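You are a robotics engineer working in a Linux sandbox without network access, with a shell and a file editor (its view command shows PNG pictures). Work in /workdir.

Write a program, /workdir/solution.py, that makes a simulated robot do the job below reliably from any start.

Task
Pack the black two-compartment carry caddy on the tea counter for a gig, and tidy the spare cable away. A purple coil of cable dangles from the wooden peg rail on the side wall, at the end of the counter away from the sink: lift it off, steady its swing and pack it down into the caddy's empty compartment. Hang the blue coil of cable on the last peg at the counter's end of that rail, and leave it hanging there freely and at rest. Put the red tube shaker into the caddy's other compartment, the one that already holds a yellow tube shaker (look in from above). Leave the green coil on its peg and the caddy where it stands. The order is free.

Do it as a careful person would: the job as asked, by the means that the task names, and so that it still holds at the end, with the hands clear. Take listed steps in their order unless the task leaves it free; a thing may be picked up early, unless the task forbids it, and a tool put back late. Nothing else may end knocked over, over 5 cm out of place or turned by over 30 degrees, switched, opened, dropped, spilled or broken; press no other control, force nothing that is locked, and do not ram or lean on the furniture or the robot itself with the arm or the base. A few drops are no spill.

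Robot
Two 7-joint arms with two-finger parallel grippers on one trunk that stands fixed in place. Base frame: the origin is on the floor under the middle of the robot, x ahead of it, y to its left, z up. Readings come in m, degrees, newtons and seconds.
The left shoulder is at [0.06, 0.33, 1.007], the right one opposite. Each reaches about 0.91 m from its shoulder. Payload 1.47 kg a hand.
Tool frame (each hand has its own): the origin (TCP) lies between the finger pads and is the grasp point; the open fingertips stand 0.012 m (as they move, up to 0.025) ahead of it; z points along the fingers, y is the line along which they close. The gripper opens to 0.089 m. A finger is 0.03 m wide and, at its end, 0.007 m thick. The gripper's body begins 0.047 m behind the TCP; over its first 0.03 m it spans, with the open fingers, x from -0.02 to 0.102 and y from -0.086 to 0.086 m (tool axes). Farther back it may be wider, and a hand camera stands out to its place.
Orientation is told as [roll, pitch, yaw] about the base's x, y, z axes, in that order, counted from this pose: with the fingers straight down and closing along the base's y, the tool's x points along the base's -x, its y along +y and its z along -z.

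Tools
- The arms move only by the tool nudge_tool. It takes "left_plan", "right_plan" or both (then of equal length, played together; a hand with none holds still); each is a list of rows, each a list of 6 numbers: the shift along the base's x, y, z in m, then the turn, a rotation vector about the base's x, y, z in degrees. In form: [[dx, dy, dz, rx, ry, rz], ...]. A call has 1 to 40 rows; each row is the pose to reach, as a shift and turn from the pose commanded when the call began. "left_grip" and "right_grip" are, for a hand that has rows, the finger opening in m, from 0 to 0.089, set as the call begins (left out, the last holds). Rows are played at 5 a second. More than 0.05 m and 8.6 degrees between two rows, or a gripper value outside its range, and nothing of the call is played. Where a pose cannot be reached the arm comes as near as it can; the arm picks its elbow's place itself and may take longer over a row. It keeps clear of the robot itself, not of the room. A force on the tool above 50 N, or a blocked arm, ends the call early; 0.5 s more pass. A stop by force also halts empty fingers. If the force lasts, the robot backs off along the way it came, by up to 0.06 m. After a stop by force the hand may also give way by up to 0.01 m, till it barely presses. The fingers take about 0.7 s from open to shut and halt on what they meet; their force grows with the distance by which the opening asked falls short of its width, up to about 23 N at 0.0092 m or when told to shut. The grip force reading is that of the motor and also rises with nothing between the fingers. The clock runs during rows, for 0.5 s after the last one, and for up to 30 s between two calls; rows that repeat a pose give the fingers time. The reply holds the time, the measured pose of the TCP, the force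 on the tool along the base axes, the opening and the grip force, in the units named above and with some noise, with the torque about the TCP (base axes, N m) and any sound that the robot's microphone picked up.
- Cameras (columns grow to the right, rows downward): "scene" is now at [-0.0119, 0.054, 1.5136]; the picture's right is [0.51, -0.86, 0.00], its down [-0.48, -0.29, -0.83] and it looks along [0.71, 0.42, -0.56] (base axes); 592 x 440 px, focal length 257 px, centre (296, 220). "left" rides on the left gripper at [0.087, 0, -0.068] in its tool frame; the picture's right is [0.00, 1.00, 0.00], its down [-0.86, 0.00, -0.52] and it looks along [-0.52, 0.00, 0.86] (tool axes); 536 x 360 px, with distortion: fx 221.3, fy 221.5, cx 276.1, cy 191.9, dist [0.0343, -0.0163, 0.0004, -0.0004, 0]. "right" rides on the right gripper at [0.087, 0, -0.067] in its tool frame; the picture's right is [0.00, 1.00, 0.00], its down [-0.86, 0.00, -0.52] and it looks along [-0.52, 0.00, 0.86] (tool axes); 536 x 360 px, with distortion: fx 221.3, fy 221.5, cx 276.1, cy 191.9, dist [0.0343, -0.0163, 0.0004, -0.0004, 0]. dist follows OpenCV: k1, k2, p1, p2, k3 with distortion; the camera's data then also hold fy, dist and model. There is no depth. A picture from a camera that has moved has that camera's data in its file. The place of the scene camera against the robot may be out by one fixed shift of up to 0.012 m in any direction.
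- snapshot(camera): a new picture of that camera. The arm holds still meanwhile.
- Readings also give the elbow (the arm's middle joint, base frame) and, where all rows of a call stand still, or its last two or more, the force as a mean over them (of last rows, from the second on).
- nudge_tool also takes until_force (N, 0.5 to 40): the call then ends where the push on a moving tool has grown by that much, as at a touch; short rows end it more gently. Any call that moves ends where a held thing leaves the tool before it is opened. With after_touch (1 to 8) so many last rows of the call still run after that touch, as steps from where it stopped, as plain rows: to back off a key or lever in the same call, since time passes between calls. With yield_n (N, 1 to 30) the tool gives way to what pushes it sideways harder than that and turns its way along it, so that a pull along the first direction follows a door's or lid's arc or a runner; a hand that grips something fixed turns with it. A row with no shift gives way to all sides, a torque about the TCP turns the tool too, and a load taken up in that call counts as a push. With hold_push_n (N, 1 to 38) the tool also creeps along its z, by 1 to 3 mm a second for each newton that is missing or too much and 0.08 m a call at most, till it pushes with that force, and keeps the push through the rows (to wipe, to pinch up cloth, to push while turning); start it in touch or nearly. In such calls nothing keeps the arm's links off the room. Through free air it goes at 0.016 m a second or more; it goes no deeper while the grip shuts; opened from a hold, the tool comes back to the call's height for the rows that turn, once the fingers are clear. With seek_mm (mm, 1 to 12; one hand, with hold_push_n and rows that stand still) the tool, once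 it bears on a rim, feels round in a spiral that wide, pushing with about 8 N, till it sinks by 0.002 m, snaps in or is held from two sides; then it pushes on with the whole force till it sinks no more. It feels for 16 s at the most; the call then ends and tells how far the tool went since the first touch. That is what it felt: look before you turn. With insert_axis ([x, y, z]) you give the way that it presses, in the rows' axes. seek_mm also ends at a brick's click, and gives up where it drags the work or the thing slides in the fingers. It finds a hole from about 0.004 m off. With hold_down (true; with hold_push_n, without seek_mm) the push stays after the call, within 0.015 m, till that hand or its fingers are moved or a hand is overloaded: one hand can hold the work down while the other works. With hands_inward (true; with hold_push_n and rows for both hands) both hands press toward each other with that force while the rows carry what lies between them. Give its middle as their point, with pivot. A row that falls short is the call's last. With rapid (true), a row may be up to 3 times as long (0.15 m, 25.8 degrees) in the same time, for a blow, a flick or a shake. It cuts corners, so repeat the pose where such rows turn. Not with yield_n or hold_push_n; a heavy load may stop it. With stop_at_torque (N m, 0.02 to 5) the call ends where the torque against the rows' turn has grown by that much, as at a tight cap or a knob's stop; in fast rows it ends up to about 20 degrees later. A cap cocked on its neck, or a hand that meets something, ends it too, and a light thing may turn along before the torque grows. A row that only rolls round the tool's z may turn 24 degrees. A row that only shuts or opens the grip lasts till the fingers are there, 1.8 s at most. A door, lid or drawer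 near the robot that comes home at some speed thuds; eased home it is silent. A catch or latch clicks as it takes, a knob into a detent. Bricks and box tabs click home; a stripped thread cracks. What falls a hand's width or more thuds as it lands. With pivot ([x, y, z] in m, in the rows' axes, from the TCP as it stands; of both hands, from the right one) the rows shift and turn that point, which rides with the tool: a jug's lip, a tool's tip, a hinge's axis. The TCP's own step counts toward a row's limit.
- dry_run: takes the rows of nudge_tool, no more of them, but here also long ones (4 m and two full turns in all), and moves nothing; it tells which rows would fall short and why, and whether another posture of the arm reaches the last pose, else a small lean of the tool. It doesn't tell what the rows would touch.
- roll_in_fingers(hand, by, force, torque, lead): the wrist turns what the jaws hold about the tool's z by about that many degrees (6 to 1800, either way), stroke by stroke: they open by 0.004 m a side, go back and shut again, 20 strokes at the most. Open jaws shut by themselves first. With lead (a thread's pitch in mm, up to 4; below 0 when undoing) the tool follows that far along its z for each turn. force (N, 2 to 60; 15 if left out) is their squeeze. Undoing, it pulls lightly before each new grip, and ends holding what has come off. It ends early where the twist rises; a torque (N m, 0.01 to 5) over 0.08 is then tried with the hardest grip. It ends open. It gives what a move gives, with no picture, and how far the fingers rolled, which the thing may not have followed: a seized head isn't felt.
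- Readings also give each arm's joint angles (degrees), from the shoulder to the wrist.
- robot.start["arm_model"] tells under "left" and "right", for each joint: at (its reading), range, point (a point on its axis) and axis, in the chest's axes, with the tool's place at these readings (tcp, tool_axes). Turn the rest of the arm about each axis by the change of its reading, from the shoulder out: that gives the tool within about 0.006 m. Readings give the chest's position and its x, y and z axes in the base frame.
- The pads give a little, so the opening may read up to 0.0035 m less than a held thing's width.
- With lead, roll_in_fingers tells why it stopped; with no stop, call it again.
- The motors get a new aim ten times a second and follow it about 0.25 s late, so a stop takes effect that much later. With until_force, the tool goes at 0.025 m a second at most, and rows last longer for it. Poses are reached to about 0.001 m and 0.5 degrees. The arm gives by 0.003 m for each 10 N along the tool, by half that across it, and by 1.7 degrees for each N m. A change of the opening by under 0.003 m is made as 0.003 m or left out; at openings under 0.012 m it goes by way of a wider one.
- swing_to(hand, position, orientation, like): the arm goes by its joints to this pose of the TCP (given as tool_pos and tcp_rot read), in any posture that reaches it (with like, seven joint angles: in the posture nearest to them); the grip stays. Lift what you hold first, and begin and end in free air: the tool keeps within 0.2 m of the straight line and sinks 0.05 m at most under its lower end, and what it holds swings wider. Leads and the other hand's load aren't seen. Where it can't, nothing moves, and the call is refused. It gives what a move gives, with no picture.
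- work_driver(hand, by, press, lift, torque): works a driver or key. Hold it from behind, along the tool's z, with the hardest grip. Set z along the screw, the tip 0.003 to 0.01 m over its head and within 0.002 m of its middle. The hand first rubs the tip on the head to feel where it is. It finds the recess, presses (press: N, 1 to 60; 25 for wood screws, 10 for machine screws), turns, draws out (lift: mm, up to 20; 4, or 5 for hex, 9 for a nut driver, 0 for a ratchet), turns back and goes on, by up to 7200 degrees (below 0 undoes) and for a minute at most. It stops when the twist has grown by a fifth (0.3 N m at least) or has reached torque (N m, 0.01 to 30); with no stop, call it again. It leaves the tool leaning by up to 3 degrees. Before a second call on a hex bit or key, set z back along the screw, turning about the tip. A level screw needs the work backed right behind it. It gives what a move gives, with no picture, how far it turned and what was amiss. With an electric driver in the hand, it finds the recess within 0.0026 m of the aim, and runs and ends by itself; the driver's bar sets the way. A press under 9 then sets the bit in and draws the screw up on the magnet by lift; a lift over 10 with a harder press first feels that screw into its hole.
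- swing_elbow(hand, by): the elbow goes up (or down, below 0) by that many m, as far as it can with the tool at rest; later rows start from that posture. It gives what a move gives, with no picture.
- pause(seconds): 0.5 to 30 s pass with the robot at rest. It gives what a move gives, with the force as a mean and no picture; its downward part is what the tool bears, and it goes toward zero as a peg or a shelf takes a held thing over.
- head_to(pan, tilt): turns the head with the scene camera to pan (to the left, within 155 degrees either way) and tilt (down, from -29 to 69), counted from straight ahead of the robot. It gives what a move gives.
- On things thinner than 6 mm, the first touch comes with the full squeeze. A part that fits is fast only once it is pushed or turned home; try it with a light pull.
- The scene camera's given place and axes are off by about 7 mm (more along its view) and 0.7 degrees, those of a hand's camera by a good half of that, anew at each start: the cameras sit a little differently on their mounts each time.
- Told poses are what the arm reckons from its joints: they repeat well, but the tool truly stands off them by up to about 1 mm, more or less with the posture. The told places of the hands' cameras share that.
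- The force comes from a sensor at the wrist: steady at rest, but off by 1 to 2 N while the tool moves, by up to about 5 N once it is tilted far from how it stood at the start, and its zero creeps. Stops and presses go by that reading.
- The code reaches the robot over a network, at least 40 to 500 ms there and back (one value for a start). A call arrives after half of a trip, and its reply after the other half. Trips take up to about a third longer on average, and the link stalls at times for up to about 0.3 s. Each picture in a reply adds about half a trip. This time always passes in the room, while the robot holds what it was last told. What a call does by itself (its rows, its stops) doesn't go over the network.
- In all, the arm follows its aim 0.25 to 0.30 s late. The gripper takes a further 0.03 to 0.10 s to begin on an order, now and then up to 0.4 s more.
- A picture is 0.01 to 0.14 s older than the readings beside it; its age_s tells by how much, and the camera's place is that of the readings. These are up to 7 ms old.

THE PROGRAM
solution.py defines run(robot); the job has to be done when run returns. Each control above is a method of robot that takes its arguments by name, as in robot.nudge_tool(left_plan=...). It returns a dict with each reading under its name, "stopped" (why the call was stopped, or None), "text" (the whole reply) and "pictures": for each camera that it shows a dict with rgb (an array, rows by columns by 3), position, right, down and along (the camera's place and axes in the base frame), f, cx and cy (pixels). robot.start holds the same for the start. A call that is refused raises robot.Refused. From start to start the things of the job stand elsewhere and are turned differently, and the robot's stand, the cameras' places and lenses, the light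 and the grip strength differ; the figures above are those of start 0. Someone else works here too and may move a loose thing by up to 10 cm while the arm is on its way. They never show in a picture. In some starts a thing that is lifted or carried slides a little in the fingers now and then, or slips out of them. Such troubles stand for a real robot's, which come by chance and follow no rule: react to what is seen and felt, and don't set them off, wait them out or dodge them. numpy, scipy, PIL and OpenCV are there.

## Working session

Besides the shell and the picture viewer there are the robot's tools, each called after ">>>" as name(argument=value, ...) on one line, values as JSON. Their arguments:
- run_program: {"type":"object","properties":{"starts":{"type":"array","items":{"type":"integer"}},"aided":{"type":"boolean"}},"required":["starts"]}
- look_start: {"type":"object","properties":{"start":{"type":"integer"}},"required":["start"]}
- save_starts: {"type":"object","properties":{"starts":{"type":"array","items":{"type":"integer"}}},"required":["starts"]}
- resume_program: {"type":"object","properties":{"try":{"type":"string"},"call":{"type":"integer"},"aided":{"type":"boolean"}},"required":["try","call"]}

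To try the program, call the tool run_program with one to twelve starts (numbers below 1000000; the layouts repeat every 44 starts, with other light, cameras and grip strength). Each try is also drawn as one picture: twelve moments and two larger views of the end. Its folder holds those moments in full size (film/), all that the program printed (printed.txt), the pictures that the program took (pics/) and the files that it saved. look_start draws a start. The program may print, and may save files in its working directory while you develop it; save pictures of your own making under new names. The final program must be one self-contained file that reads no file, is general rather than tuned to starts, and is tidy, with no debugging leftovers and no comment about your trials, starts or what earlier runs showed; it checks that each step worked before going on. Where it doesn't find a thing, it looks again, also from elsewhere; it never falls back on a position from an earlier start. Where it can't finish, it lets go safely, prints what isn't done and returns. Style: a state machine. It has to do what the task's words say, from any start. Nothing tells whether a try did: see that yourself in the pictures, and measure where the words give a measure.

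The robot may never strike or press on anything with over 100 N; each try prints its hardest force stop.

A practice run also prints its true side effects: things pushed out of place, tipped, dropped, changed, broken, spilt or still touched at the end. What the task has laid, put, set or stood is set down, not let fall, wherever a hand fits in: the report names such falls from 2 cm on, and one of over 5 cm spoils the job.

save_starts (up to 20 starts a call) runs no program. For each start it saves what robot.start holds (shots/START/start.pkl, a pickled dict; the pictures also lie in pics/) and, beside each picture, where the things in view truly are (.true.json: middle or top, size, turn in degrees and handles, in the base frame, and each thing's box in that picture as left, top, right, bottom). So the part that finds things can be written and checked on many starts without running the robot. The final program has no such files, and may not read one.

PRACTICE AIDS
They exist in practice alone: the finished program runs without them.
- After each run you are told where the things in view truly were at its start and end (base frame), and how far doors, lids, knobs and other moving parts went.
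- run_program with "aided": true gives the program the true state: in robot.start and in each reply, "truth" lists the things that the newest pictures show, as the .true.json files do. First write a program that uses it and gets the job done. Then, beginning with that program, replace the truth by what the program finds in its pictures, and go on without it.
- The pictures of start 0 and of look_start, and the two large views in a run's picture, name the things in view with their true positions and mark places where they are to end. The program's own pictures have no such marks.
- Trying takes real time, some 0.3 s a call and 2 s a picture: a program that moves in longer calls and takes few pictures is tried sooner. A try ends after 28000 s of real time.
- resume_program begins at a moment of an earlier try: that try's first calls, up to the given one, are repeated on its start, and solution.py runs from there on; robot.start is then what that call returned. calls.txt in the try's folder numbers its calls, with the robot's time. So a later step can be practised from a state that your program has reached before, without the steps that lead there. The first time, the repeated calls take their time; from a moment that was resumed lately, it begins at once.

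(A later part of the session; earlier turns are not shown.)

```bash
cd /workdir; sed -n 106,132p dev/p2_plan.py; cat dev/p3_world.py
```

```text
    return out


def arm_centres(arm, links):
    own = links[:, ARM_BALLS[:, 0].astype(int)]
    return np.einsum("nkij,kj->nki", own[..., :3, :3], ARM_BALLS[:, 1:4] * [1, arm.side, 1]) + own[..., :3, 3]


def apart(some, others):
    """Least free distance between two groups of balls, each given as sets of centres and as radii."""
    least = np.full(len(some[0]), np.inf)
    for centres, radius in zip(some[0].transpose(1, 0, 2), some[1]):
        least = np.minimum(least, (np.linalg.norm(others[0] - centres[:, None], axis=2) - others[1]).min(axis=1) - radius)
    return least


# ---------------------------------------------------------------- planning

class Choices:
    """The cheapest of some ways, from parts of ways and their costs.

    A way is a short row of tool poses that begins in free air, leads to where the fingers work (pose number work),
    and leaves again. The sequel holds postures that the arm has to get to afterwards.
    """

    def __init__(self, parts, work=0, most=120):
        ways, costs = (np.concatenate(column) for column in zip(*parts))


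# ------------------------------------------------------ shapes of the things

# The room's frame lies on the floor under the last peg: x towards the counter's back, y towards the side wall.
COUNTER_TOP, COUNTER_THICK, COUNTER_FRONT, COUNTER_Y = 0.91, 0.038, 0.108, (-1.9, 0.059)
SINK_X, SINK_Y = (0.198, 0.7), (-1.334, -0.8)
BACK_WALL, SIDE_WALL, TILES_TOP = 0.74, 0.074, 1.315
RAIL_FACE, RAIL_X, RAIL_Z = 0.055, (-0.588, 0.128), (1.3, 1.425)
PEG_PITCH, PEG_RADIUS = 0.23, 0.01
PEG_ROOT, PEG_TIP = np.array([0, RAIL_FACE, 1.365]), np.array([0, -0.048, 1.383])
HUNG_HEIGHT = 1.3          # of the middle of a coil on a peg
SHELF_FRONT, SHELF_LOW = 0.55, 1.395

COILS = ("purple", "blue")
COIL_RADIUS, COIL_HALF_WIDTH, COIL_HALF_THICK = 0.086, 0.009, 0.011
COIL_WEIGHT = 2.3
COIL_MIDDLE = 0.083         # radius of the strands' middle line, without the plugs
SHAKER_RADIUS, SHAKER_HALF, SHAKER_CAP = 0.0235, 0.06, 0.003

# The caddy's frame lies on the counter under its middle: y along the divider, x towards the yellow shaker.
CADDY_RIM, CADDY_FOOT = np.array([0.13, 0.18]), np.array([0.114, 0.164])
CADDY_HEIGHT, CADDY_FLOOR, CADDY_CORNER = 0.118, 0.004, 0.03
DIVIDER_HEIGHT, DIVIDER_FLAT = 0.21, 0.11

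# The coffee machine's frame lies on the counter under its middle, and the kettle's under its axis.
KETTLE_PROFILE = ((0.072, 0.025), (0.062, 0.195))
MACHINE_BLOCKS = np.array([[[-0.07, -0.068, 0], [0.165, 0.068, 0.132]], [[-0.151, -0.068, 0.132], [0.165, 0.068, 0.225]]])


def machine_boxes(machine):
    """Body, head, drip tray, spout and pod lever."""
    return ([box(machine, *corners, 0.012) for corners in MACHINE_BLOCKS]
            + [box(machine, [-0.165, -0.062, 0], [0, 0.062, 0.045], 0.01), box(machine, [-0.135, -0.025, 0.1], [0, 0.025, 0.14]),
               box(machine, [-0.14, -0.07, 0.215], [0, 0.07, 0.245], 0.02)])


def kettle_boxes(kettle):
    """Base, lower and upper body, handle and spout, and the switch."""
    return ([box(kettle, [-r, -r, 0], [r, r, top], r) for r, top in ((0.09, 0.025), (0.079, 0.1), (0.072, 0.235))]
            + [box(kettle, [-0.016, -0.142, 0.03], [0.016, 0.09, 0.21]), box(kettle, [-0.11, -0.065, 0], [-0.06, -0.03, 0.048])])


def furniture(room, counter):
    """The walls, the shelves and what stands by the sink, the rail with the green coil; and the counter, if asked."""
    boxes = [box(room, [-2, SIDE_WALL, 0], [1, 0.3, 2.5]),
             box(room, [BACK_WALL, -2.5, 0], [1, 0.3, 2.5]),
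             box(room, [COUNTER_FRONT - 0.02, COUNTER_Y[0], 0], [BACK_WALL, SIDE_WALL, COUNTER_TOP - 0.06]),
             box(room, [SHELF_FRONT, COUNTER_Y[0], SHELF_LOW - 0.02], [BACK_WALL, SIDE_WALL, 2.2]),
             box(room, [0.53, COUNTER_Y[0], COUNTER_TOP], [BACK_WALL, SIDE_WALL, COUNTER_TOP + 0.12]),
             box(room, [0.35, COUNTER_Y[0], COUNTER_TOP], [BACK_WALL, -0.9, COUNTER_TOP + 0.4]),
             box(room, [0.28, SIDE_WALL - 0.025, 1.41], [0.55, SIDE_WALL, 1.8]),
             box(room, [RAIL_X[0], RAIL_FACE, RAIL_Z[0]], [RAIL_X[1], SIDE_WALL, RAIL_Z[1]]),
             box(room @ pose([-2 * PEG_PITCH, 0, 0]), [-0.105, 0.02, 1.19], [0.105, SIDE_WALL, 1.41])]
    for k, margin in enumerate((0, 0.006, 0.006)):
        place, radius = room @ pose(PEG_ROOT - k * PEG_PITCH * X, frame(PEG_TIP - PEG_ROOT, X)), PEG_RADIUS + margin
        boxes.append(box(place, [-radius, -radius, 0], [radius, radius, np.linalg.norm(PEG_TIP - PEG_ROOT) + margin], radius))
    return boxes + [box(room, [COUNTER_FRONT, COUNTER_Y[0], 0], [BACK_WALL, SIDE_WALL, COUNTER_TOP])] * counter


def trunk(chest):
    return [box(chest, [-0.18, -0.47, -0.33], [0.19, 0.47, -0.265]),
            box(chest, [-0.125, -0.035, -0.3], [-0.055, 0.035, 0.5], 0.035),
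            box(chest, [-0.17, -0.1, 0.42], [0.03, 0.1, 0.6], 0.1)]


def caddy_boxes(caddy):
    boxes = [box(caddy, [-0.004, -CADDY_RIM[1], 0], [0.004, CADDY_RIM[1], CADDY_HEIGHT]),
             box(caddy, [-0.005, -DIVIDER_FLAT, 0], [0.005, DIVIDER_FLAT, DIVIDER_HEIGHT])]
    for s in (1, -1):
        for out, along, k in ((s * X, Y, 0), (s * Y, X, 1)):
            rise = (CADDY_RIM[k] - CADDY_FOOT[k]) * out + CADDY_HEIGHT * Z
            wall = caddy @ pose((CADDY_FOOT[k] - 0.003) * out, frame(rise, along))
            half = CADDY_RIM[1 - k] - 0.008
            boxes.append(box(wall, [-half, -0.003, 0], [half, 0.003, np.linalg.norm(rise)]))
        slope = s * (DIVIDER_FLAT - CADDY_RIM[1]) * Y + (DIVIDER_HEIGHT - CADDY_HEIGHT) * Z
        edge = caddy @ pose(s * CADDY_RIM[1] * Y + CADDY_HEIGHT * Z, frame(slope, s * X))
        boxes.append(box(edge, [-0.005, -0.06, 0], [0.005, 0, np.linalg.norm(slope)]))
    return boxes


def shaker_boxes(shaker):
    size = np.array([SHAKER_RADIUS, SHAKER_RADIUS, SHAKER_HALF])
    return [box(shaker, -size, size, SHAKER_RADIUS)]


def thing_balls(name, place):
    if name in COILS:
        return np.column_stack([apply(place, turn(Z, np.arange(0, 360, 15)) @ (COIL_RADIUS * X)), np.full(24, 0.014)])
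    core = np.outer(np.linspace(-1, 1, 4) * (SHAKER_HALF - SHAKER_RADIUS), Z)
    edges = [turn(Z, degrees) @ [SHAKER_RADIUS - 0.008, 0, end * (SHAKER_HALF - 0.008)]
             for degrees in range(0, 360, 45) for end in (1, -1)]
    return np.column_stack([apply(place, [*core, *edges]), [SHAKER_RADIUS] * len(core) + [0.01] * len(edges)])


def underside(name, place):
    """How high the lowest point of a thing is."""
    upright = abs(place[2, 2])
    tilted = np.sqrt(max(1 - upright ** 2, 0))
    return place[2, 3] - (COIL_RADIUS * tilted + COIL_HALF_THICK if name in COILS else SHAKER_HALF * upright + SHAKER_RADIUS * tilted)


def leaning(foot, top, along):
    """A coil that stands in the caddy's empty compartment, its foot and its top so far from the divider."""
    up = np.array([foot - top, 0, np.sqrt((2 * COIL_RADIUS) ** 2 - (foot - top) ** 2)])
    return pose(np.array([-foot, along, CADDY_FLOOR + COIL_HALF_THICK]) + up / 2, frame(np.cross(Y, up), up))


# ------------------------------------------------------- grasps and landings

# A grasp is the tool's pose in the frame of a thing. Coils and shakers are round, so any spin about their z will do.
COIL_OPENING, SHAKER_OPENING = 0.052, 0.068
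COIL_RELEASE, SHAKER_RELEASE = 0.044, 0.056
COIL_SEATED = 0.0238        # the widest pinch in which the strands lie flat between the pads
SHAKER_HELD = (0.018, 0.018, 0.062)     # how far from its middle the grasp point may lie while the pads hold it well
SPINS = np.arange(0.0, 360.0, 15.0)
FACES = (np.eye(4), pose(rotation=turn(X, 180)))


def coil_grasp(tilt, flip, lead):
    """One finger inside the coil and one outside; the tips pass its middle plane by lead."""
    z = turn(X, -tilt) @ Z
    corner = fingertip(0.024) * z[2] + 0.015 * abs(z[1])
    return pose(COIL_RADIUS * X + (lead - corner) * Z, frame(z, flip * np.cross(X, z)))


def shaker_grasp(tilt, flip, depth, short):
    """The fingers on both sides of the shaker, so far under its top, and so far short of its axis."""
    z = turn(Y, -tilt) @ -Z
    return pose((SHAKER_HALF - depth) * Z - short * z, frame(z, flip * np.cross(Y, z)))


def spun(things, grasp, angles=SPINS):
    spins = np.array([pose(rotation=r) @ grasp for r in turn(Z, angles)])
    return (np.reshape(things, (-1, 1, 4, 4)) @ spins).reshape(-1, 4, 4)


def moved(tools, by=(0, 0, 0), back=0.0):
    out = tools.copy()
    out[:, :3, 3] += np.asarray(by) - back * tools[:, :3, 2]
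    return out


def tightness(gap, least, wanted=0.02):
    """What a free distance costs: nothing from wanted on, and endlessly much under the least."""
    return np.where(gap > least, 2.5 * (1 - np.clip(gap / wanted, 0, 1)) ** 2, np.inf)


def unhooking(planner, room, coil, grasp):
    """Ways to take a hanging coil: in along the fingers, up off the peg, and out past its tip."""
    tools, out = spun(coil, grasp), -room[:3, 1]
    clear = (apply(room, PEG_TIP) - coil[:3, 3]) @ out + 0.05
    ways = np.stack([moved(tools, back=0.09), tools, moved(tools, 0.03 * Z + 0.012 * out),
                     moved(tools, 0.055 * Z + clear * out)], axis=1)
    gap = planner.gaps(ways, hand_balls(COIL_OPENING, tips=False))
    tips = planner.gaps(ways[:, :2], hand_balls(COIL_OPENING))
    height = (tools[:, 2, 3] - coil[2, 3]) / COIL_RADIUS
    costs = tightness(gap, 0.006) + tightness(tips, 0, 0.012) + 0.5 * np.maximum(-height - 0.3, 0)
    return Choices([(ways, np.where(height < 0.8, costs, np.inf))], 1)


def lifting(planner, name, thing, grasp):
    """Ways to take a thing up from where it stands or lies; the counter's top isn't among the obstacles.

    A hand that comes at a slant to a lying shaker stays a little higher, so that its lower finger clears the counter.
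    """
    coil = name in COILS
    tools = spun([thing @ face for face in FACES], grasp, SPINS if coil else np.arange(0, 360, 7.5))
    tools, extra = planner.scatter(tools, 0, (0.006, 0.004, 0.005, 0, 7, 0), 0 if coil else 20)
    hand, load = hand_balls(COIL_OPENING if coil else SHAKER_OPENING), thing_balls(name, np.linalg.inv(grasp))
    least, spare = (-0.001, 0.001) if coil else (0.003, 0.014 - np.linalg.norm(grasp[:2, 3]))
    sunk = np.maximum(COUNTER_TOP + least - (carried(tools, hand)[:, :, 2] - hand[:, 3]).min(axis=1), 0)
    use = (sunk < spare) & (tools[:, 2, 2] < 0.2)
    tools, extra = moved(tools[use], np.outer(sunk[use], Z)), (extra + 60 * sunk)[use]
    level, along, parts = tools[:, :3, 2] * [1, 1, 0], planner.obstacles.gap_along, []
    for start, end in ((moved(tools, 0.015 * Z, back=0.08), moved(tools, 0.07 * Z - 0.03 * level)),
                       (moved(tools, 0.06 * Z, back=0.04), moved(tools, 0.07 * Z - 0.03 * level)),
                       (moved(tools, 0.1 * Z), moved(tools, 0.14 * Z - 0.03 * level)),
                       (moved(tools, 0.012 * Z, back=0.1), moved(tools, 0.025 * Z, back=0.1))):
        ways = np.stack([start, moved(tools, back=0.035), tools, moved(tools, 0.015 * Z), end], axis=1)
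        gap = planner.gaps(ways, hand)
        ways, costs, gap = ways[gap > 0], extra[gap > 0] + 0.05 * len(parts), gap[gap > 0]
        gap = np.minimum(gap, along(ways[:, :1], hand) - HAND_ROOM + 0.002)
        free = along(ways[:, 3:], load) - np.minimum(along(ways[:, 2:3], load), 0.015)
        parts.append((ways, costs + tightness(gap, 0.003, 0.025) + tightness(free + 0.02, 0.012)))
    return Choices(parts, 2, 60)


def hanging(planner, room, grasp):
    """Ways to hang a held coil: over the peg's tip, down onto the peg, and back along the fingers."""
    seat = PEG_ROOT + 0.33 * (PEG_TIP - PEG_ROOT)
    coil = room @ pose([*seat[:2], HUNG_HEIGHT], frame(Y, Z))
    tools, out = spun(coil, grasp), -room[:3, 1]
    ways = np.stack([moved(tools, 0.055 * Z + 0.12 * out), moved(tools, 0.03 * Z), tools, moved(tools, back=0.09)], axis=1)
    height = (tools[:, 2, 3] - coil[2, 3]) / COIL_RADIUS
    costs = tightness(planner.gaps(ways, hand_balls(COIL_OPENING)), 0.006) + 0.5 * np.maximum(-height, 0)
    return Choices([(ways, np.where(height < 0.8, costs, np.inf))], 2)


def packing(planner, caddy, grasp):
    """Ways to stand a held coil in the empty compartment, best leaning towards the divider as it will rest.

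    The place a little above the floor is for where the hand doesn't fit in any deeper.
    """
    leans = ((0.083, 0.04, 0, 0), (0.078, 0.055, 0, 0.2), (0.04, 0.075, 0, 0.8), (0.034, 0.115, 0, 1),
             (0.05, 0.133, 0, 1.2), (0.06, 0.142, 0.012, 1.8))
    coils, costs = zip(*[(caddy @ shifted(leaning(foot, top, along), short * Z) @ face, cost + 4 * abs(along))
                         for foot, top, short, cost in leans for along in (0, 0.022, -0.022, 0.044, -0.044) for face in FACES])
    coils, costs = planner.scatter(np.array(coils), costs, (0.003, 0.012, 0.01, 12, 6, 7.5), 15)
    ring = thing_balls("purple", np.eye(4))
    fits = planner.obstacles.gap(carried(coils, ring), ring[:, 3]) > -0.004
    tools, costs = spun(coils[fits], grasp), np.repeat(costs[fits], len(SPINS))
    low = 1 - (tools - tools @ np.linalg.inv(grasp))[:, 2, 3] / COIL_RADIUS
    tools, costs = tools[low < 0.88], (costs + 0.5 * low)[low < 0.88]
    ways = np.stack([moved(tools, 0.15 * Z), moved(tools, 0.03 * Z), tools, moved(tools, back=0.04), moved(tools, back=0.085)], axis=1)
    return Choices([(ways, costs + tightness(planner.gaps(ways, hand_balls(COIL_RELEASE)), 0.005))], 2)


def stowing(planner, places, costs, grasp):
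    """Ways to stand a held shaker at one of the places in the caddy.

    An upright hand doesn't reach far when it is high, so the shaker may come in leaning towards the shoulder.
    """
    hand, load = hand_balls(SHAKER_RELEASE), thing_balls("red", np.linalg.inv(grasp))
    places, costs = planner.scatter(places, costs, (0.01, 0.01, 0, 9, 9, 7.5), 5)
    tools, costs = spun(places, grasp), np.repeat(costs, len(SPINS))
    low = np.stack([moved(tools, 0.03 * Z), tools], axis=1)
    gap = planner.gaps(low, hand)
    gap[gap > 0] = np.minimum(gap[gap > 0], planner.gaps(low[gap > 0, :1], load) + 0.005)
    first = Choices([(np.arange(len(tools)), costs + tightness(gap, 0.004))], most=40 + 80 * planner.thorough).ways
    tools, costs, parts = tools[first], costs[first], []
    middles = (tools @ np.linalg.inv(grasp))[:, :3, 3]
    axes = np.cross(Z, unit((planner.arm.shoulder - middles) * [1, 1, 0]))
    for lean, swing in ((0, 0), (12, 0), (22, 0), (18, 40), (18, -40)):
        above = []
        for rise, share in ((COUNTER_TOP + CADDY_HEIGHT + SHAKER_HALF + 0.028 - middles[:, 2], 1), (np.full(len(tools), 0.08), 0.4)):
            tilt = Rotation.from_rotvec(share * lean * axes @ turn(Z, swing), degrees=True).as_matrix().reshape(-1, 3, 3)
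            above.append(np.array([pose(middle + up * Z, r) @ pose(-middle) @ tool
                                   for middle, up, r, tool in zip(middles, rise, tilt, tools)]).reshape(-1, 4, 4))
        way_in = [*above, moved(tools, 0.03 * Z)]
        ways = np.stack([*way_in, tools, *way_in[::-1]], axis=1)
        gap = np.minimum(planner.gaps(ways[:, :4], hand), planner.gaps(ways[:, :3], load) + 0.005)
        parts.append((ways, costs + 0.008 * lean + tightness(gap, 0.004)))
    return Choices(parts, 3)


def setting(planner, name, places, costs, grasp):
    """Ways to set a held thing down at one of the places on the counter."""
    hand = hand_balls(COIL_RELEASE if name in COILS else SHAKER_RELEASE)
    tools, costs = spun([place @ face for place in places for face in FACES], grasp), np.repeat(costs, len(FACES) * len(SPINS))
    clear = (carried(tools, hand)[:, :, 2] - hand[:, 3]).min(axis=1) > COUNTER_TOP - 0.006
    ways = np.stack([moved(tools, 0.07 * Z), moved(tools, 0.025 * Z), tools, moved(tools, 0.055 * Z, back=0.03)], axis=1)
    use = clear & (tools[:, 2, 2] < 0.2)
    return Choices([(ways[use], costs[use] + tightness(planner.gaps(ways[use], hand), 0.005))], 2)


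def vantages(planner, camera, target, towards, across, distance):
    """Poses from which a hand's camera sees the target from about the given direction and distance."""
    random, count = np.random.default_rng(3), 400
    directions = unit(unit(towards) + random.normal(0, 0.25, (count, 3)))
    distances = distance * random.uniform(0.85, 1.2, count)
    rolls = random.choice([0, 180], count) + random.normal(0, 25, count)
    tools = np.array([pose(target + d * far, frame(-d, across) @ turn(Z, roll) @ turn(X, -10)) @ np.linalg.inv(camera)
                      for d, far, roll in zip(directions, distances, rolls)])[:, None]
    costs = 8 * (1 - directions @ unit(towards)) + np.abs(distances / distance - 1) + np.sin(np.radians(rolls)) ** 2
    return Choices([(tools, costs + tightness(planner.gaps(tools, hand_balls(MAX_OPENING)), 0.03, 0.05))])


def parkings(planner, zone):
    """Poses for an idle hand: near its own shoulder, in free air, and far from where the work is."""
    random, count = np.random.default_rng(4), 300
    places = planner.arm.shoulder + random.uniform([0.1, -0.25, 0.05], [0.4, 0.25, 0.35], (count, 3))
    spins = Rotation.from_rotvec(random.normal(0, [15, 25, 30], (count, 3)), degrees=True).as_matrix()
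    tools = np.array([pose(place, spin @ TOOL_DOWN) for place, spin in zip(places, spins)])[:, None]
    hand = hand_balls(MAX_OPENING)
    away = zone.gap(carried(tools[:, 0], hand), hand[:, 3], 0.2)
    return Choices([(tools, tightness(planner.gaps(tools, hand), 0.03, 0.05) + tightness(away, -1, 0.2))])
```

```bash
cd /workdir; cat dev/p4_see.py
```

```text
# ------------------------------------------------------------------ seeing

GRAZING = 0.2               # a surface seen at a smaller cosine mirrors its surroundings


def within(value, limits):
    return (value > limits[0]) & (value < limits[1])


def ramp(value, none, full):
    return np.clip((value - none) / (full - none), 0, 1)


def smoothed(rgb):
    return cv2.GaussianBlur(np.asarray(rgb, np.float32), (0, 0), 0.6) + 3


def white_balance(rgb):
    """The gains for red, green and blue that make the greyish parts of a picture grey."""
    sample = smoothed(rgb)[::3, ::3].reshape(-1, 3)
    sample = np.log(sample[(sample.min(axis=1) > 25) & (sample.max(axis=1) < 245)])
    tints, cast = sample - sample.mean(axis=1, keepdims=True), np.zeros(3, np.float32)
    for radius in (0.28, 0.18, 0.12):
        grey = tints[np.linalg.norm(tints - cast, axis=1) < radius]
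        if len(grey) > 300:
            cast = np.median(grey, axis=0)
    return np.exp(-cast)


def evidence(rgb, gains):
    """For each surface, how much each pixel speaks for it (up to 1) or against it (down to -1)."""
    hue, saturation, value = cv2.split(cv2.cvtColor(smoothed(rgb) * gains, cv2.COLOR_RGB2HSV))

    def tint(middle, width, least):
        return (ramp(np.abs(wrap(hue - middle)), width + 4, width - 2) * ramp(saturation, least - 0.05, least + 0.05)
                * ramp(saturation * value, 3, 8))

    def strands(mask):
        return cv2.morphologyEx(mask, cv2.MORPH_CLOSE, cv2.getStructuringElement(cv2.MORPH_ELLIPSE, (5, 5)))

    yellow = tint(47, 7, 0.55)
    wood, teal, red = tint(31, 12, 0.21) * (1 - yellow), tint(187, 15, 0.17), tint(2, 11, 0.48)
    purple, blue = strands(tint(272, 20, 0.22)), strands(tint(223, 17, 0.22))
    plain = np.clip(1 - wood - teal - red - yellow - purple - blue, 0, 1)
    light = value / np.clip(np.percentile(value, 90), 110, 190)
    bright, behind = plain * ramp(light, 0.45, 0.65), wood + teal + red
    maps = {"wood": wood - 0.35 * bright - teal, "teal": teal - 0.35 * bright - wood, "plain": plain - behind,
            "bright": bright - behind, "dark": plain * (2 * ramp(light, 0.42, 0.26) - 1)}
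    for name, mask in (("machine", red), ("purple", purple), ("blue", blue)):
        maps[name] = 2 * mask - 1 + 0.75 * (plain - bright)
    maps["held"] = 2 * tint(2, 14, 0.35) - 1
    maps["yellow"] = 1.25 * tint(46, 11, 0.42) - 0.25 - 0.75 * bright
    return maps


class View:
    """One picture: where it was taken from, and what its pixels show where the robot doesn't hide them."""

    def __init__(self, camera, picture, gains, robot_balls):
        self.camera, self.trust = camera, 0.3 if camera == "scene" else 1.0
        self.position = np.array(picture["position"], float)
        self.axes = np.array([picture["right"], picture["down"], picture["along"]], float)
        self.lens = np.array([[picture["f"], 0, picture["cx"]], [0, picture.get("fy", picture["f"]), picture["cy"]], [0, 0, 1]])
        rgb = np.asarray(picture["rgb"], np.uint8)
        self.size = rgb.shape[1::-1]
        source = cv2.initUndistortRectifyMap(self.lens, np.array(picture.get("dist", [0.0] * 5), float), None,
                                             self.lens, self.size, cv2.CV_32FC1)
        inside = cv2.remap(np.ones(rgb.shape[:2], np.float32), *source, cv2.INTER_LINEAR)
        if camera != "scene":
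            inside[-len(inside) // 14:] = 0         # the gripper's own body
        self.free = inside * (1 - self.covered(robot_balls))
        self.maps = evidence(cv2.remap(rgb, *source, cv2.INTER_LINEAR, borderMode=cv2.BORDER_REPLICATE), gains)
        self.sight, self.cache = None, {}

    def rays(self, u, v):
        return unit(np.stack([u, v, np.ones_like(u)], axis=-1) @ np.linalg.inv(self.lens).T @ self.axes)

    def coarse_rays(self, every):
        return self.rays(*np.meshgrid(*[(np.arange(n // every) + 0.5) * n / (n // every) - 0.5 for n in self.size]))

    def distances(self, rays, boxes):
        """How far each ray goes before it meets one of the boxes."""
        nearest = np.full(rays.shape[:2], 9, np.float32)
        for place, half, _ in boxes:
            eye, enter, leave = apply(np.linalg.inv(place), self.position), 0, 9
            for k in range(3):
                along = np.float32(rays @ place[:3, k]) + np.float32(1e-7)
                a, b = np.float32(-half[k] - eye[k]) / along, np.float32(half[k] - eye[k]) / along
                enter, leave = np.maximum(enter, np.minimum(a, b)), np.minimum(leave, np.maximum(a, b))
            nearest = np.where(enter < leave, np.minimum(nearest, enter), nearest)
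        return cv2.resize(nearest, self.size, interpolation=cv2.INTER_NEAREST)

    def set_scene(self, room, machine, caddy):
        """Works out what the room, the coffee machine and the caddy (boxes) put behind things and in front of them.

        The caddy, the kettle and a shaker's cap show by what they hide; red before the coffee machine tells nothing.
        """
        rays, maps = self.coarse_rays(2), self.maps
        on_wood, on_tiles = room_surfaces(self.position, rays.reshape(-1, 3).T, stand_in(room)[None])
        known = cv2.resize(cv2.erode(np.float32(on_wood | on_tiles).reshape(rays.shape[:2]), np.ones((3, 3))), self.size)
        maps["caddy"] = known * maps["plain"] + (1 - known) * np.minimum(maps["plain"], 0.4 * maps["dark"])
        maps["kettle"] = known * maps["bright"]
        to_caddy, to_machine = self.distances(rays, caddy), self.distances(rays, machine)
        maps["cap"] = np.minimum(np.minimum(maps["plain"], maps["dark"] + 0.5), 0.5 * known * cv2.erode(np.float32(to_caddy > 5), np.ones((9, 9))))
        swollen = [(place, half + 0.012, rounding) for place, half, rounding in machine]
        telling = np.float32(self.distances(rays, swollen) >= to_caddy)
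        maps["red"], maps["held"] = np.minimum(maps["machine"], telling), np.minimum(maps["held"], telling + 0.1)
        self.sight, self.cache = np.minimum(to_caddy, to_machine), {}

    def covered(self, balls):
        """The pixels that lie on some of the balls."""
        rays = self.coarse_rays(4)
        towards = balls[:, :3] - self.position
        distance = np.linalg.norm(towards, axis=1)
        apart = distance > balls[:, 3] + 0.015
        cosines = np.sqrt(1 - (balls[apart, 3] / distance[apart]) ** 2)
        hit = (rays.astype(np.float32) @ unit(towards[apart]).T.astype(np.float32) > cosines).any(axis=2)
        return cv2.resize(hit.astype(np.float32), self.size)

    def blurred(self, surface, pixels):
        """The evidence for a surface (None: whether anything can be seen), blurred by about so many pixels."""
        level = int(np.clip(np.round(2 * np.log2(max(pixels, 0.5))), -1, 9))
        if (surface, level) not in self.cache:
            image = self.free * (1 if surface is None else self.maps[surface])
            self.cache[surface, level] = cv2.GaussianBlur(image.astype(np.float32), (0, 0), 2 ** (level / 2),
                                                          borderType=cv2.BORDER_CONSTANT)
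        return self.cache[surface, level]

    def weigh(self, shape, poses, blur=0.0, seen=False):
        """For each pose, the evidence summed over the solid angle of the shape; or the solid angle that is in sight."""
        relative = poses[:, :3, 3] - self.position
        matrix = (self.axes @ poses[:, :3, :3]).astype(np.float32)
        offset = (relative @ self.axes.T).astype(np.float32)[:, :, None]
        eye = -np.einsum("ni,nij->nj", relative, poses[:, :3, :3]).astype(np.float32)
        distance = max(np.median(np.linalg.norm(relative, axis=1)), 0.1)
        pixels = self.lens[0, 0] * max(blur, 0.45 * shape.spacing) / distance
        total = np.zeros(len(poses))
        for surface, points, areas in shape.parts:
            u, v, far = self.project(matrix @ points + offset)
            facing = (eye @ areas - np.sum(points * areas, axis=0)) / far
            counts = facing > GRAZING * np.linalg.norm(areas, axis=0)
            if shape.loose:
                counts &= far < cv2.remap(self.sight, u, v, cv2.INTER_NEAREST) + 0.015
            image = self.blurred(None if seen else surface, pixels)
            total += np.sum(counts * facing / (far * far) * cv2.remap(image, u, v, cv2.INTER_LINEAR), axis=1)
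        return total

    def project(self, points):
        """Columns, rows and distances of sets of points in the camera's axes; what is behind it falls outside."""
        (fx, _, cx), (_, fy, cy), _ = self.lens.astype(np.float32)
        x, y, z = points.transpose(1, 0, 2)
        depth = np.maximum(z, 0.02)
        return np.where(z > 0.02, fx * x / depth + cx, np.float32(-9)), fy * y / depth + cy, np.sqrt(x * x + y * y + depth * depth)

    def whole(self, shape, place):
        """What weigh would give for the shape's solid angle if nothing of it were hidden."""
        eye, angle = apply(np.linalg.inv(place), self.position)[:, None], 1e-9
        for _, points, areas in shape.parts:
            angle += np.sum(np.maximum(np.sum((eye - points) * areas, axis=0), 0) / np.linalg.norm(eye - points, axis=0) ** 3)
        return angle


def climb(score, start, spread, rounds=14, width=48):
    """The parameters near start that score best, by an evolution strategy; and their score."""
    random = np.random.default_rng(1)
    mean, scatter = np.array(start, float), np.diag(np.square(spread))
    weights = np.log(width / 4 + 0.5) - np.log(np.arange(1, width // 4 + 1))
    weights /= weights.sum()
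    for _ in range(rounds):
        steps = random.multivariate_normal(np.zeros(len(mean)), scatter, width, method="eigh") * (np.array(spread) > 0)
        best = steps[np.argsort(-score(mean + steps))[:len(weights)]]
        mean, scatter = mean + weights @ best, 0.35 * scatter + 0.65 * best.T @ (weights[:, None] * best)
    return mean, score(mean[None])[0]


def peaks(trials, values, count, apart):
    """Which are the best trials that differ from each other by more than apart in some parameter."""
    chosen = []
    for i in np.argsort(-values)[:400]:
        if len(chosen) < count and all((np.abs(trials[i] - trials[k]) > apart).any() for k in chosen):
            chosen.append(i)
    return chosen


def grid(*ranges):
    return np.stack(np.meshgrid(*[np.arange(*r) for r in ranges], indexing="ij"), axis=-1).reshape(-1, len(ranges))


def room_surfaces(origin, rays, stands):
    """Which rays end on wood and which on tiles if the robot stands in the room at x, y, turned by some degrees."""
    (px, py, oz), (rx, ry, dz), stands = (np.asarray(a, np.float32) for a in (origin, rays, stands))
    c, s = np.cos(np.radians(stands[:, 2:])), np.sin(np.radians(stands[:, 2:]))
    ox, oy = stands[:, :1] + c * px - s * py, stands[:, 1:2] + s * px + c * py
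    dx, dy = c * rx - s * ry, s * rx + c * ry
    t = (RAIL_FACE - oy) / np.maximum(dy, 1e-4)
    rail = within(ox + t * dx, RAIL_X) & within(oz + t * dz, RAIL_Z)
    top, under = ((level - oz) / np.minimum(dz, -1e-4) for level in (COUNTER_TOP, COUNTER_TOP - COUNTER_THICK))
    t = np.maximum(top, (COUNTER_FRONT - ox) / np.maximum(dx, 1e-4) * (ox + top * dx < COUNTER_FRONT))
    x, y = ox + t * dx, oy + t * dy
    counter = (t < under) & within(x, (COUNTER_FRONT - 0.001, BACK_WALL)) & within(y, COUNTER_Y)
    sink = within(x, SINK_X) & within(y, SINK_Y)
    t = (BACK_WALL - ox) / np.maximum(dx, 1e-4)
    return rail | (counter & ~sink), within(oy + t * dy, COUNTER_Y) & within(oz + t * dz, (COUNTER_TOP, TILES_TOP))


def room_agreement(samples, stands):
    total = 0
    for origin, rays, wood, teal in samples:
        on_wood, on_tiles = room_surfaces(origin, rays, stands)
        total = total + on_wood @ wood + on_tiles @ teal
    return total


def stand_in(room):
    inverse = np.linalg.inv(room)
    return np.array([inverse[0, 3], inverse[1, 3], np.degrees(np.arctan2(inverse[1, 0], inverse[0, 0]))])


def room_samples(views, count, borders):
    """Rays of pixels with their evidence for wood and tiles: from all over the pictures, or from near colour borders."""
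    random, samples = np.random.default_rng(2), []
    for view in views:
        wood, teal = view.blurred("wood", 0.7), view.blurred("teal", 0.7)
        chance = view.free.astype(float) + 1e-9
        if borders:
            edges = np.abs(wood - view.blurred("wood", 8)) + np.abs(teal - view.blurred("teal", 8))
            chance *= 0.03 + (cv2.GaussianBlur(edges, (0, 0), 3) > 0.15)
        v, u = np.unravel_index(random.choice(chance.size, count, p=chance.ravel() / chance.sum()), chance.shape)
        weight = (view.trust if borders else 1) * chance.mean() / np.maximum(chance[v, u], 0.03) / count
        samples.append((view.position, view.rays(u, v).T, np.float32(weight * wood[v, u]), np.float32(weight * teal[v, u])))
    return samples


def find_room(views, near=None):
    """The room's pose, and which share of the wood and tiles in the pictures it accounts for."""
    samples = room_samples(views, 900, False)
    if near is None:
        stands = grid((-1.0, 0.01, 0.125), (-1.45, -0.19, 0.125), (-180, 180, 15))
        values = np.concatenate([room_agreement(samples, part) for part in np.array_split(stands, 8)])
        stand = max((climb(lambda p: room_agreement(samples, p), start, [0.06, 0.06, 6], 10)
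                     for start in stands[peaks(stands, values, 5, [0.2, 0.2, 20])]), key=lambda found: found[1])[0]
    else:
        stand = stand_in(near)
    fine = room_samples(views, 5000, True)
    stand = climb(lambda p: room_agreement(fine, p), stand, [0.015, 0.015, 1.2])[0]
    coloured = sum(np.maximum(wood, 0).sum() + np.maximum(teal, 0).sum() for _, _, wood, teal in samples)
    share = room_agreement(samples, stand[None])[0] / max(coloured, 0.05)
    return np.linalg.inv(pose([stand[0], stand[1], 0], turn(Z, stand[2]))), share


def outline(half_x, half_y, corner, height, count, shift=0.0):
    """Evenly spaced points round a level rectangle with rounded corners, the first one repeated at the end."""
    angles = np.radians(np.concatenate([np.linspace(k, k + 90, 9) for k in (0, 90, 180, 270)] + [[360]]))
    signs = np.repeat([[1, 1], [-1, 1], [-1, -1], [1, -1], [1, 1]], [9, 9, 9, 9, 1], axis=0)
    dense = signs * [half_x - corner, half_y - corner] + corner * np.column_stack([np.cos(angles), np.sin(angles)])
    run = np.concatenate([[0], np.cumsum(np.linalg.norm(np.diff(dense, axis=0), axis=1) + 1e-9)])
    x, y = (np.interp(np.linspace(0, run[-1], count + 1), run, dense[:, k]) for k in (0, 1))
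    return np.column_stack([x + shift, y, np.full(count + 1, height)])


class Shape:
    """The surface of a thing as small patches. Each part is a surface's name and its outlines from the bottom up."""

    def __init__(self, spacing, *parts, loose=False):
        self.spacing, self.loose, self.parts = spacing, loose, []
        for surface, levels in parts:
            count = max(12, int(max(4 * (level[0] + level[1]) - 1.7 * level[2] for level in levels) / spacing))
            lines = [outline(*level[:4], count, *level[4:]) for level in levels]
            mesh = np.concatenate([np.linspace(a, b, int(np.ceil(np.linalg.norm(b - a, axis=1).mean() / spacing)), False)
                                   for a, b in zip(lines, lines[1:])] + [lines[-1][None]])
            points = (mesh[1:, 1:] + mesh[1:, :-1] + mesh[:-1, 1:] + mesh[:-1, :-1]) / 4
            areas = np.cross(mesh[1:, 1:] - mesh[:-1, :-1], mesh[1:, :-1] - mesh[:-1, 1:]) / 2
            self.parts.append((surface, np.float32(points.reshape(-1, 3).T), np.float32(areas.reshape(-1, 3).T)))


def round_levels(*profile):
    return [(radius, radius, radius, height) for radius, height in profile]


def coil_shape(colour):
    angles = np.radians(np.arange(0, 361, 45))
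    profile = zip(COIL_RADIUS + COIL_HALF_WIDTH * np.cos(angles), COIL_HALF_THICK * np.sin(angles))
    return Shape(0.012, (colour, round_levels(*profile)), loose=True)


def shaker_shape(colour, caps):
    r, neck = SHAKER_RADIUS, SHAKER_HALF - SHAKER_CAP
    ends = [("cap", round_levels((0, -SHAKER_HALF), (r, -SHAKER_HALF), (r, -neck))),
            ("cap", round_levels((r, neck), (r, SHAKER_HALF), (0, SHAKER_HALF)))]
    return Shape(0.008, (colour, round_levels((r, -neck), (r, neck))), *ends * caps, loose=True)


def caddy_shape(spacing):
    tub = [(*CADDY_FOOT, 0.02, 0), (*CADDY_RIM, CADDY_CORNER, CADDY_HEIGHT), (0, CADDY_RIM[1] - CADDY_RIM[0], 0, CADDY_HEIGHT)]
    return Shape(spacing, ("caddy", tub))


def machine_shape():
    body, head = MACHINE_BLOCKS
    return Shape(0.02, ("machine", [(*(high - low)[:2] / 2, 0.015, height, (low + high)[0] / 2)
                                    for low, high in (body, head) for height in (low[2], high[2])]
                        + [(0.1, 0, 0, head[1][2])]))


def kettle_shape():
    return Shape(0.015, ("kettle", round_levels(*KETTLE_PROFILE)))


def support(views, shape, poses, blur=0.0):
    return sum(view.trust * view.weigh(shape, poses, blur) for view in views)


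class Sighting:
    """A shape at a pose: its score in some views, how well it fits them (-1 to 1), and which share of it shows."""

    def __init__(self, views, shape, place):
        self.pose, self.score = place, support(views, shape, place[None])[0]
        seen = [view.weigh(shape, place[None], seen=True)[0] for view in views]
        self.fit = self.score / max(sum(view.trust * part for view, part in zip(views, seen)), 1e-6)
        self.shown = max(part / view.whole(shape, place) for part, view in zip(seen, views))


def refine(views, shape, guess, spread, about=None):
    """The best sighting near a guess; spread tells how far it may be off along and about its own axes, or those given."""
    spread, about = np.array(spread, float), guess if about is None else about
    rest = np.linalg.inv(about) @ guess
    reach = spread[:3].max()
    tether = 0.002 * max(view.trust * view.weigh(shape, guess[None], seen=True)[0] for view in views) + 1e-6
    change = np.zeros(6)
    for blur, scale in ((0.6 * reach, 1), (0, 0.3)) if reach > 0.008 else ((0, 1),):
        change = climb(lambda p: support(views, shape, varied(about, p) @ rest, blur) - tether * np.sum((p / (spread + 1e-6)) ** 4, axis=1),
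                       change, scale * spread, 4 + 2 * np.count_nonzero(spread))[0]
    return Sighting(views, shape, varied(about, change[None])[0] @ rest)


def search(views, shape, guesses, spread, count=2):
    """The best sighting of a shape near any of many guesses."""
    reach = max(spread[:3])
    values = np.concatenate([support(views, shape, part, 0.6 * reach) for part in np.array_split(guesses, len(guesses) // 400 + 1)])
    marks = np.column_stack([guesses[:, :3, 3], 0.1 * np.abs(guesses[:, :3, 0]), 0.1 * np.abs(guesses[:, :3, 2])])
    return max((refine(views, shape, guesses[i], spread) for i in peaks(marks, values, count, 3 * reach)),
               key=lambda sighting: sighting.score)


def trace_coil(view, colour, guess):
    """The pose of a held coil whose middle line runs best along its strands; None if it doesn't run along them."""
    strands = cv2.morphologyEx(np.uint8(view.maps[colour] > 0.2), cv2.MORPH_CLOSE, np.ones((7, 7))) | (view.free < 0.5)
    inside = np.minimum(cv2.distanceTransform(strands, cv2.DIST_L2, 5), 400)
    outside = np.minimum(cv2.distanceTransform(1 - strands, cv2.DIST_L2, 5), 400)
    depth = np.float32(inside - outside) / view.lens[0, 0]
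    ring = (turn(Z, np.arange(0, 360, 4)) @ (COIL_MIDDLE * X) - COIL_MIDDLE * X).T
    pinch, spread = guess @ pose(COIL_MIDDLE * X), np.array([0.002, 0.002, 0.006, 8, 6, 0])

    def score(changes):
        poses = varied(pinch, changes)
        u, v, far = view.project(np.float32(view.axes @ (poses[:, :3, :3] @ ring + poses[:, :3, 3:] - view.position[:, None])))
        seen = cv2.remap(view.free, u, v, cv2.INTER_LINEAR)
        deep = np.clip(far * cv2.remap(np.float32(depth), u, v, cv2.INTER_LINEAR), -0.03, 0.006)
        return np.sum(deep * seen, axis=1) / (seen.sum(axis=1) + 3) - 5e-5 * np.sum((changes / (spread + 1e-9)) ** 2, axis=1)

    change, value = climb(score, np.zeros(6), spread, 20)
    return varied(pinch, change[None])[0] @ pose(-COIL_MIDDLE * X) if value > 0.001 else None


def trace_shaker(view, guess, tool):
    """The pose of a held shaker whose red mantle covers the red in the picture best; None if little of it shows.

    Between the pads it can only slide along them and turn about the line on which they close.
    """
    rim = turn(Z, np.arange(0, 360, 15)) @ (SHAKER_RADIUS * X)
    rims = np.concatenate([rim + (SHAKER_HALF - SHAKER_CAP) * Z, rim - (SHAKER_HALF - SHAKER_CAP) * Z]).T
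    pads = pose(tool[:3, 3], frame(guess[:3, 2], np.cross(tool[:3, 1], guess[:3, 2])))
    held, spread = np.linalg.inv(pads) @ guess, np.array([0.005, 0, 0.016, 0, 4, 0])
    hidden = view.sight < np.linalg.norm(guess[:3, 3] - view.position) + SHAKER_HALF
    red = np.float32(view.free * np.maximum(view.maps["held"], hidden - 1.0))
    red = cv2.resize(red, None, fx=0.5, fy=0.5, interpolation=cv2.INTER_AREA)

    def mantles(changes):
        poses = varied(pads, changes) @ held
        u, v, _ = view.project(np.float32(view.axes @ (poses[:, :3, :3] @ rims + poses[:, :3, 3:] - view.position[:, None])))
        for place, points in zip(poses, np.int32(8 * np.stack([u, v], axis=2) - 4)):
            mask, height = np.zeros(red.shape, np.uint8), (view.position - place[:3, 3]) @ place[:3, 2]
            cv2.fillConvexPoly(mask, cv2.convexHull(points), 1, shift=4)
            if abs(height) > SHAKER_HALF - SHAKER_CAP:
                cv2.fillConvexPoly(mask, points[:len(rim)] if height > 0 else points[len(rim):], 0, shift=4)
            yield mask

    area = next(mantles(np.zeros((1, 6)))).sum()
    if area < 0.012 * red.size:
        return None

    def score(changes):
        covered = np.array([np.vdot(mask, red) for mask in mantles(changes)])
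        return covered / area - 0.004 * np.sum((changes / (spread + 1e-9)) ** 2, axis=1)

    slides = np.outer(np.arange(-0.04, 0.041, 0.005), [0, 0, 1, 0, 0, 0])
    change, value = climb(score, slides[np.argmax(score(slides))], spread * [1, 1, 0.5, 1, 1, 1], 12)
    return varied(pads, change[None])[0] @ held if value > 0.03 else None
```

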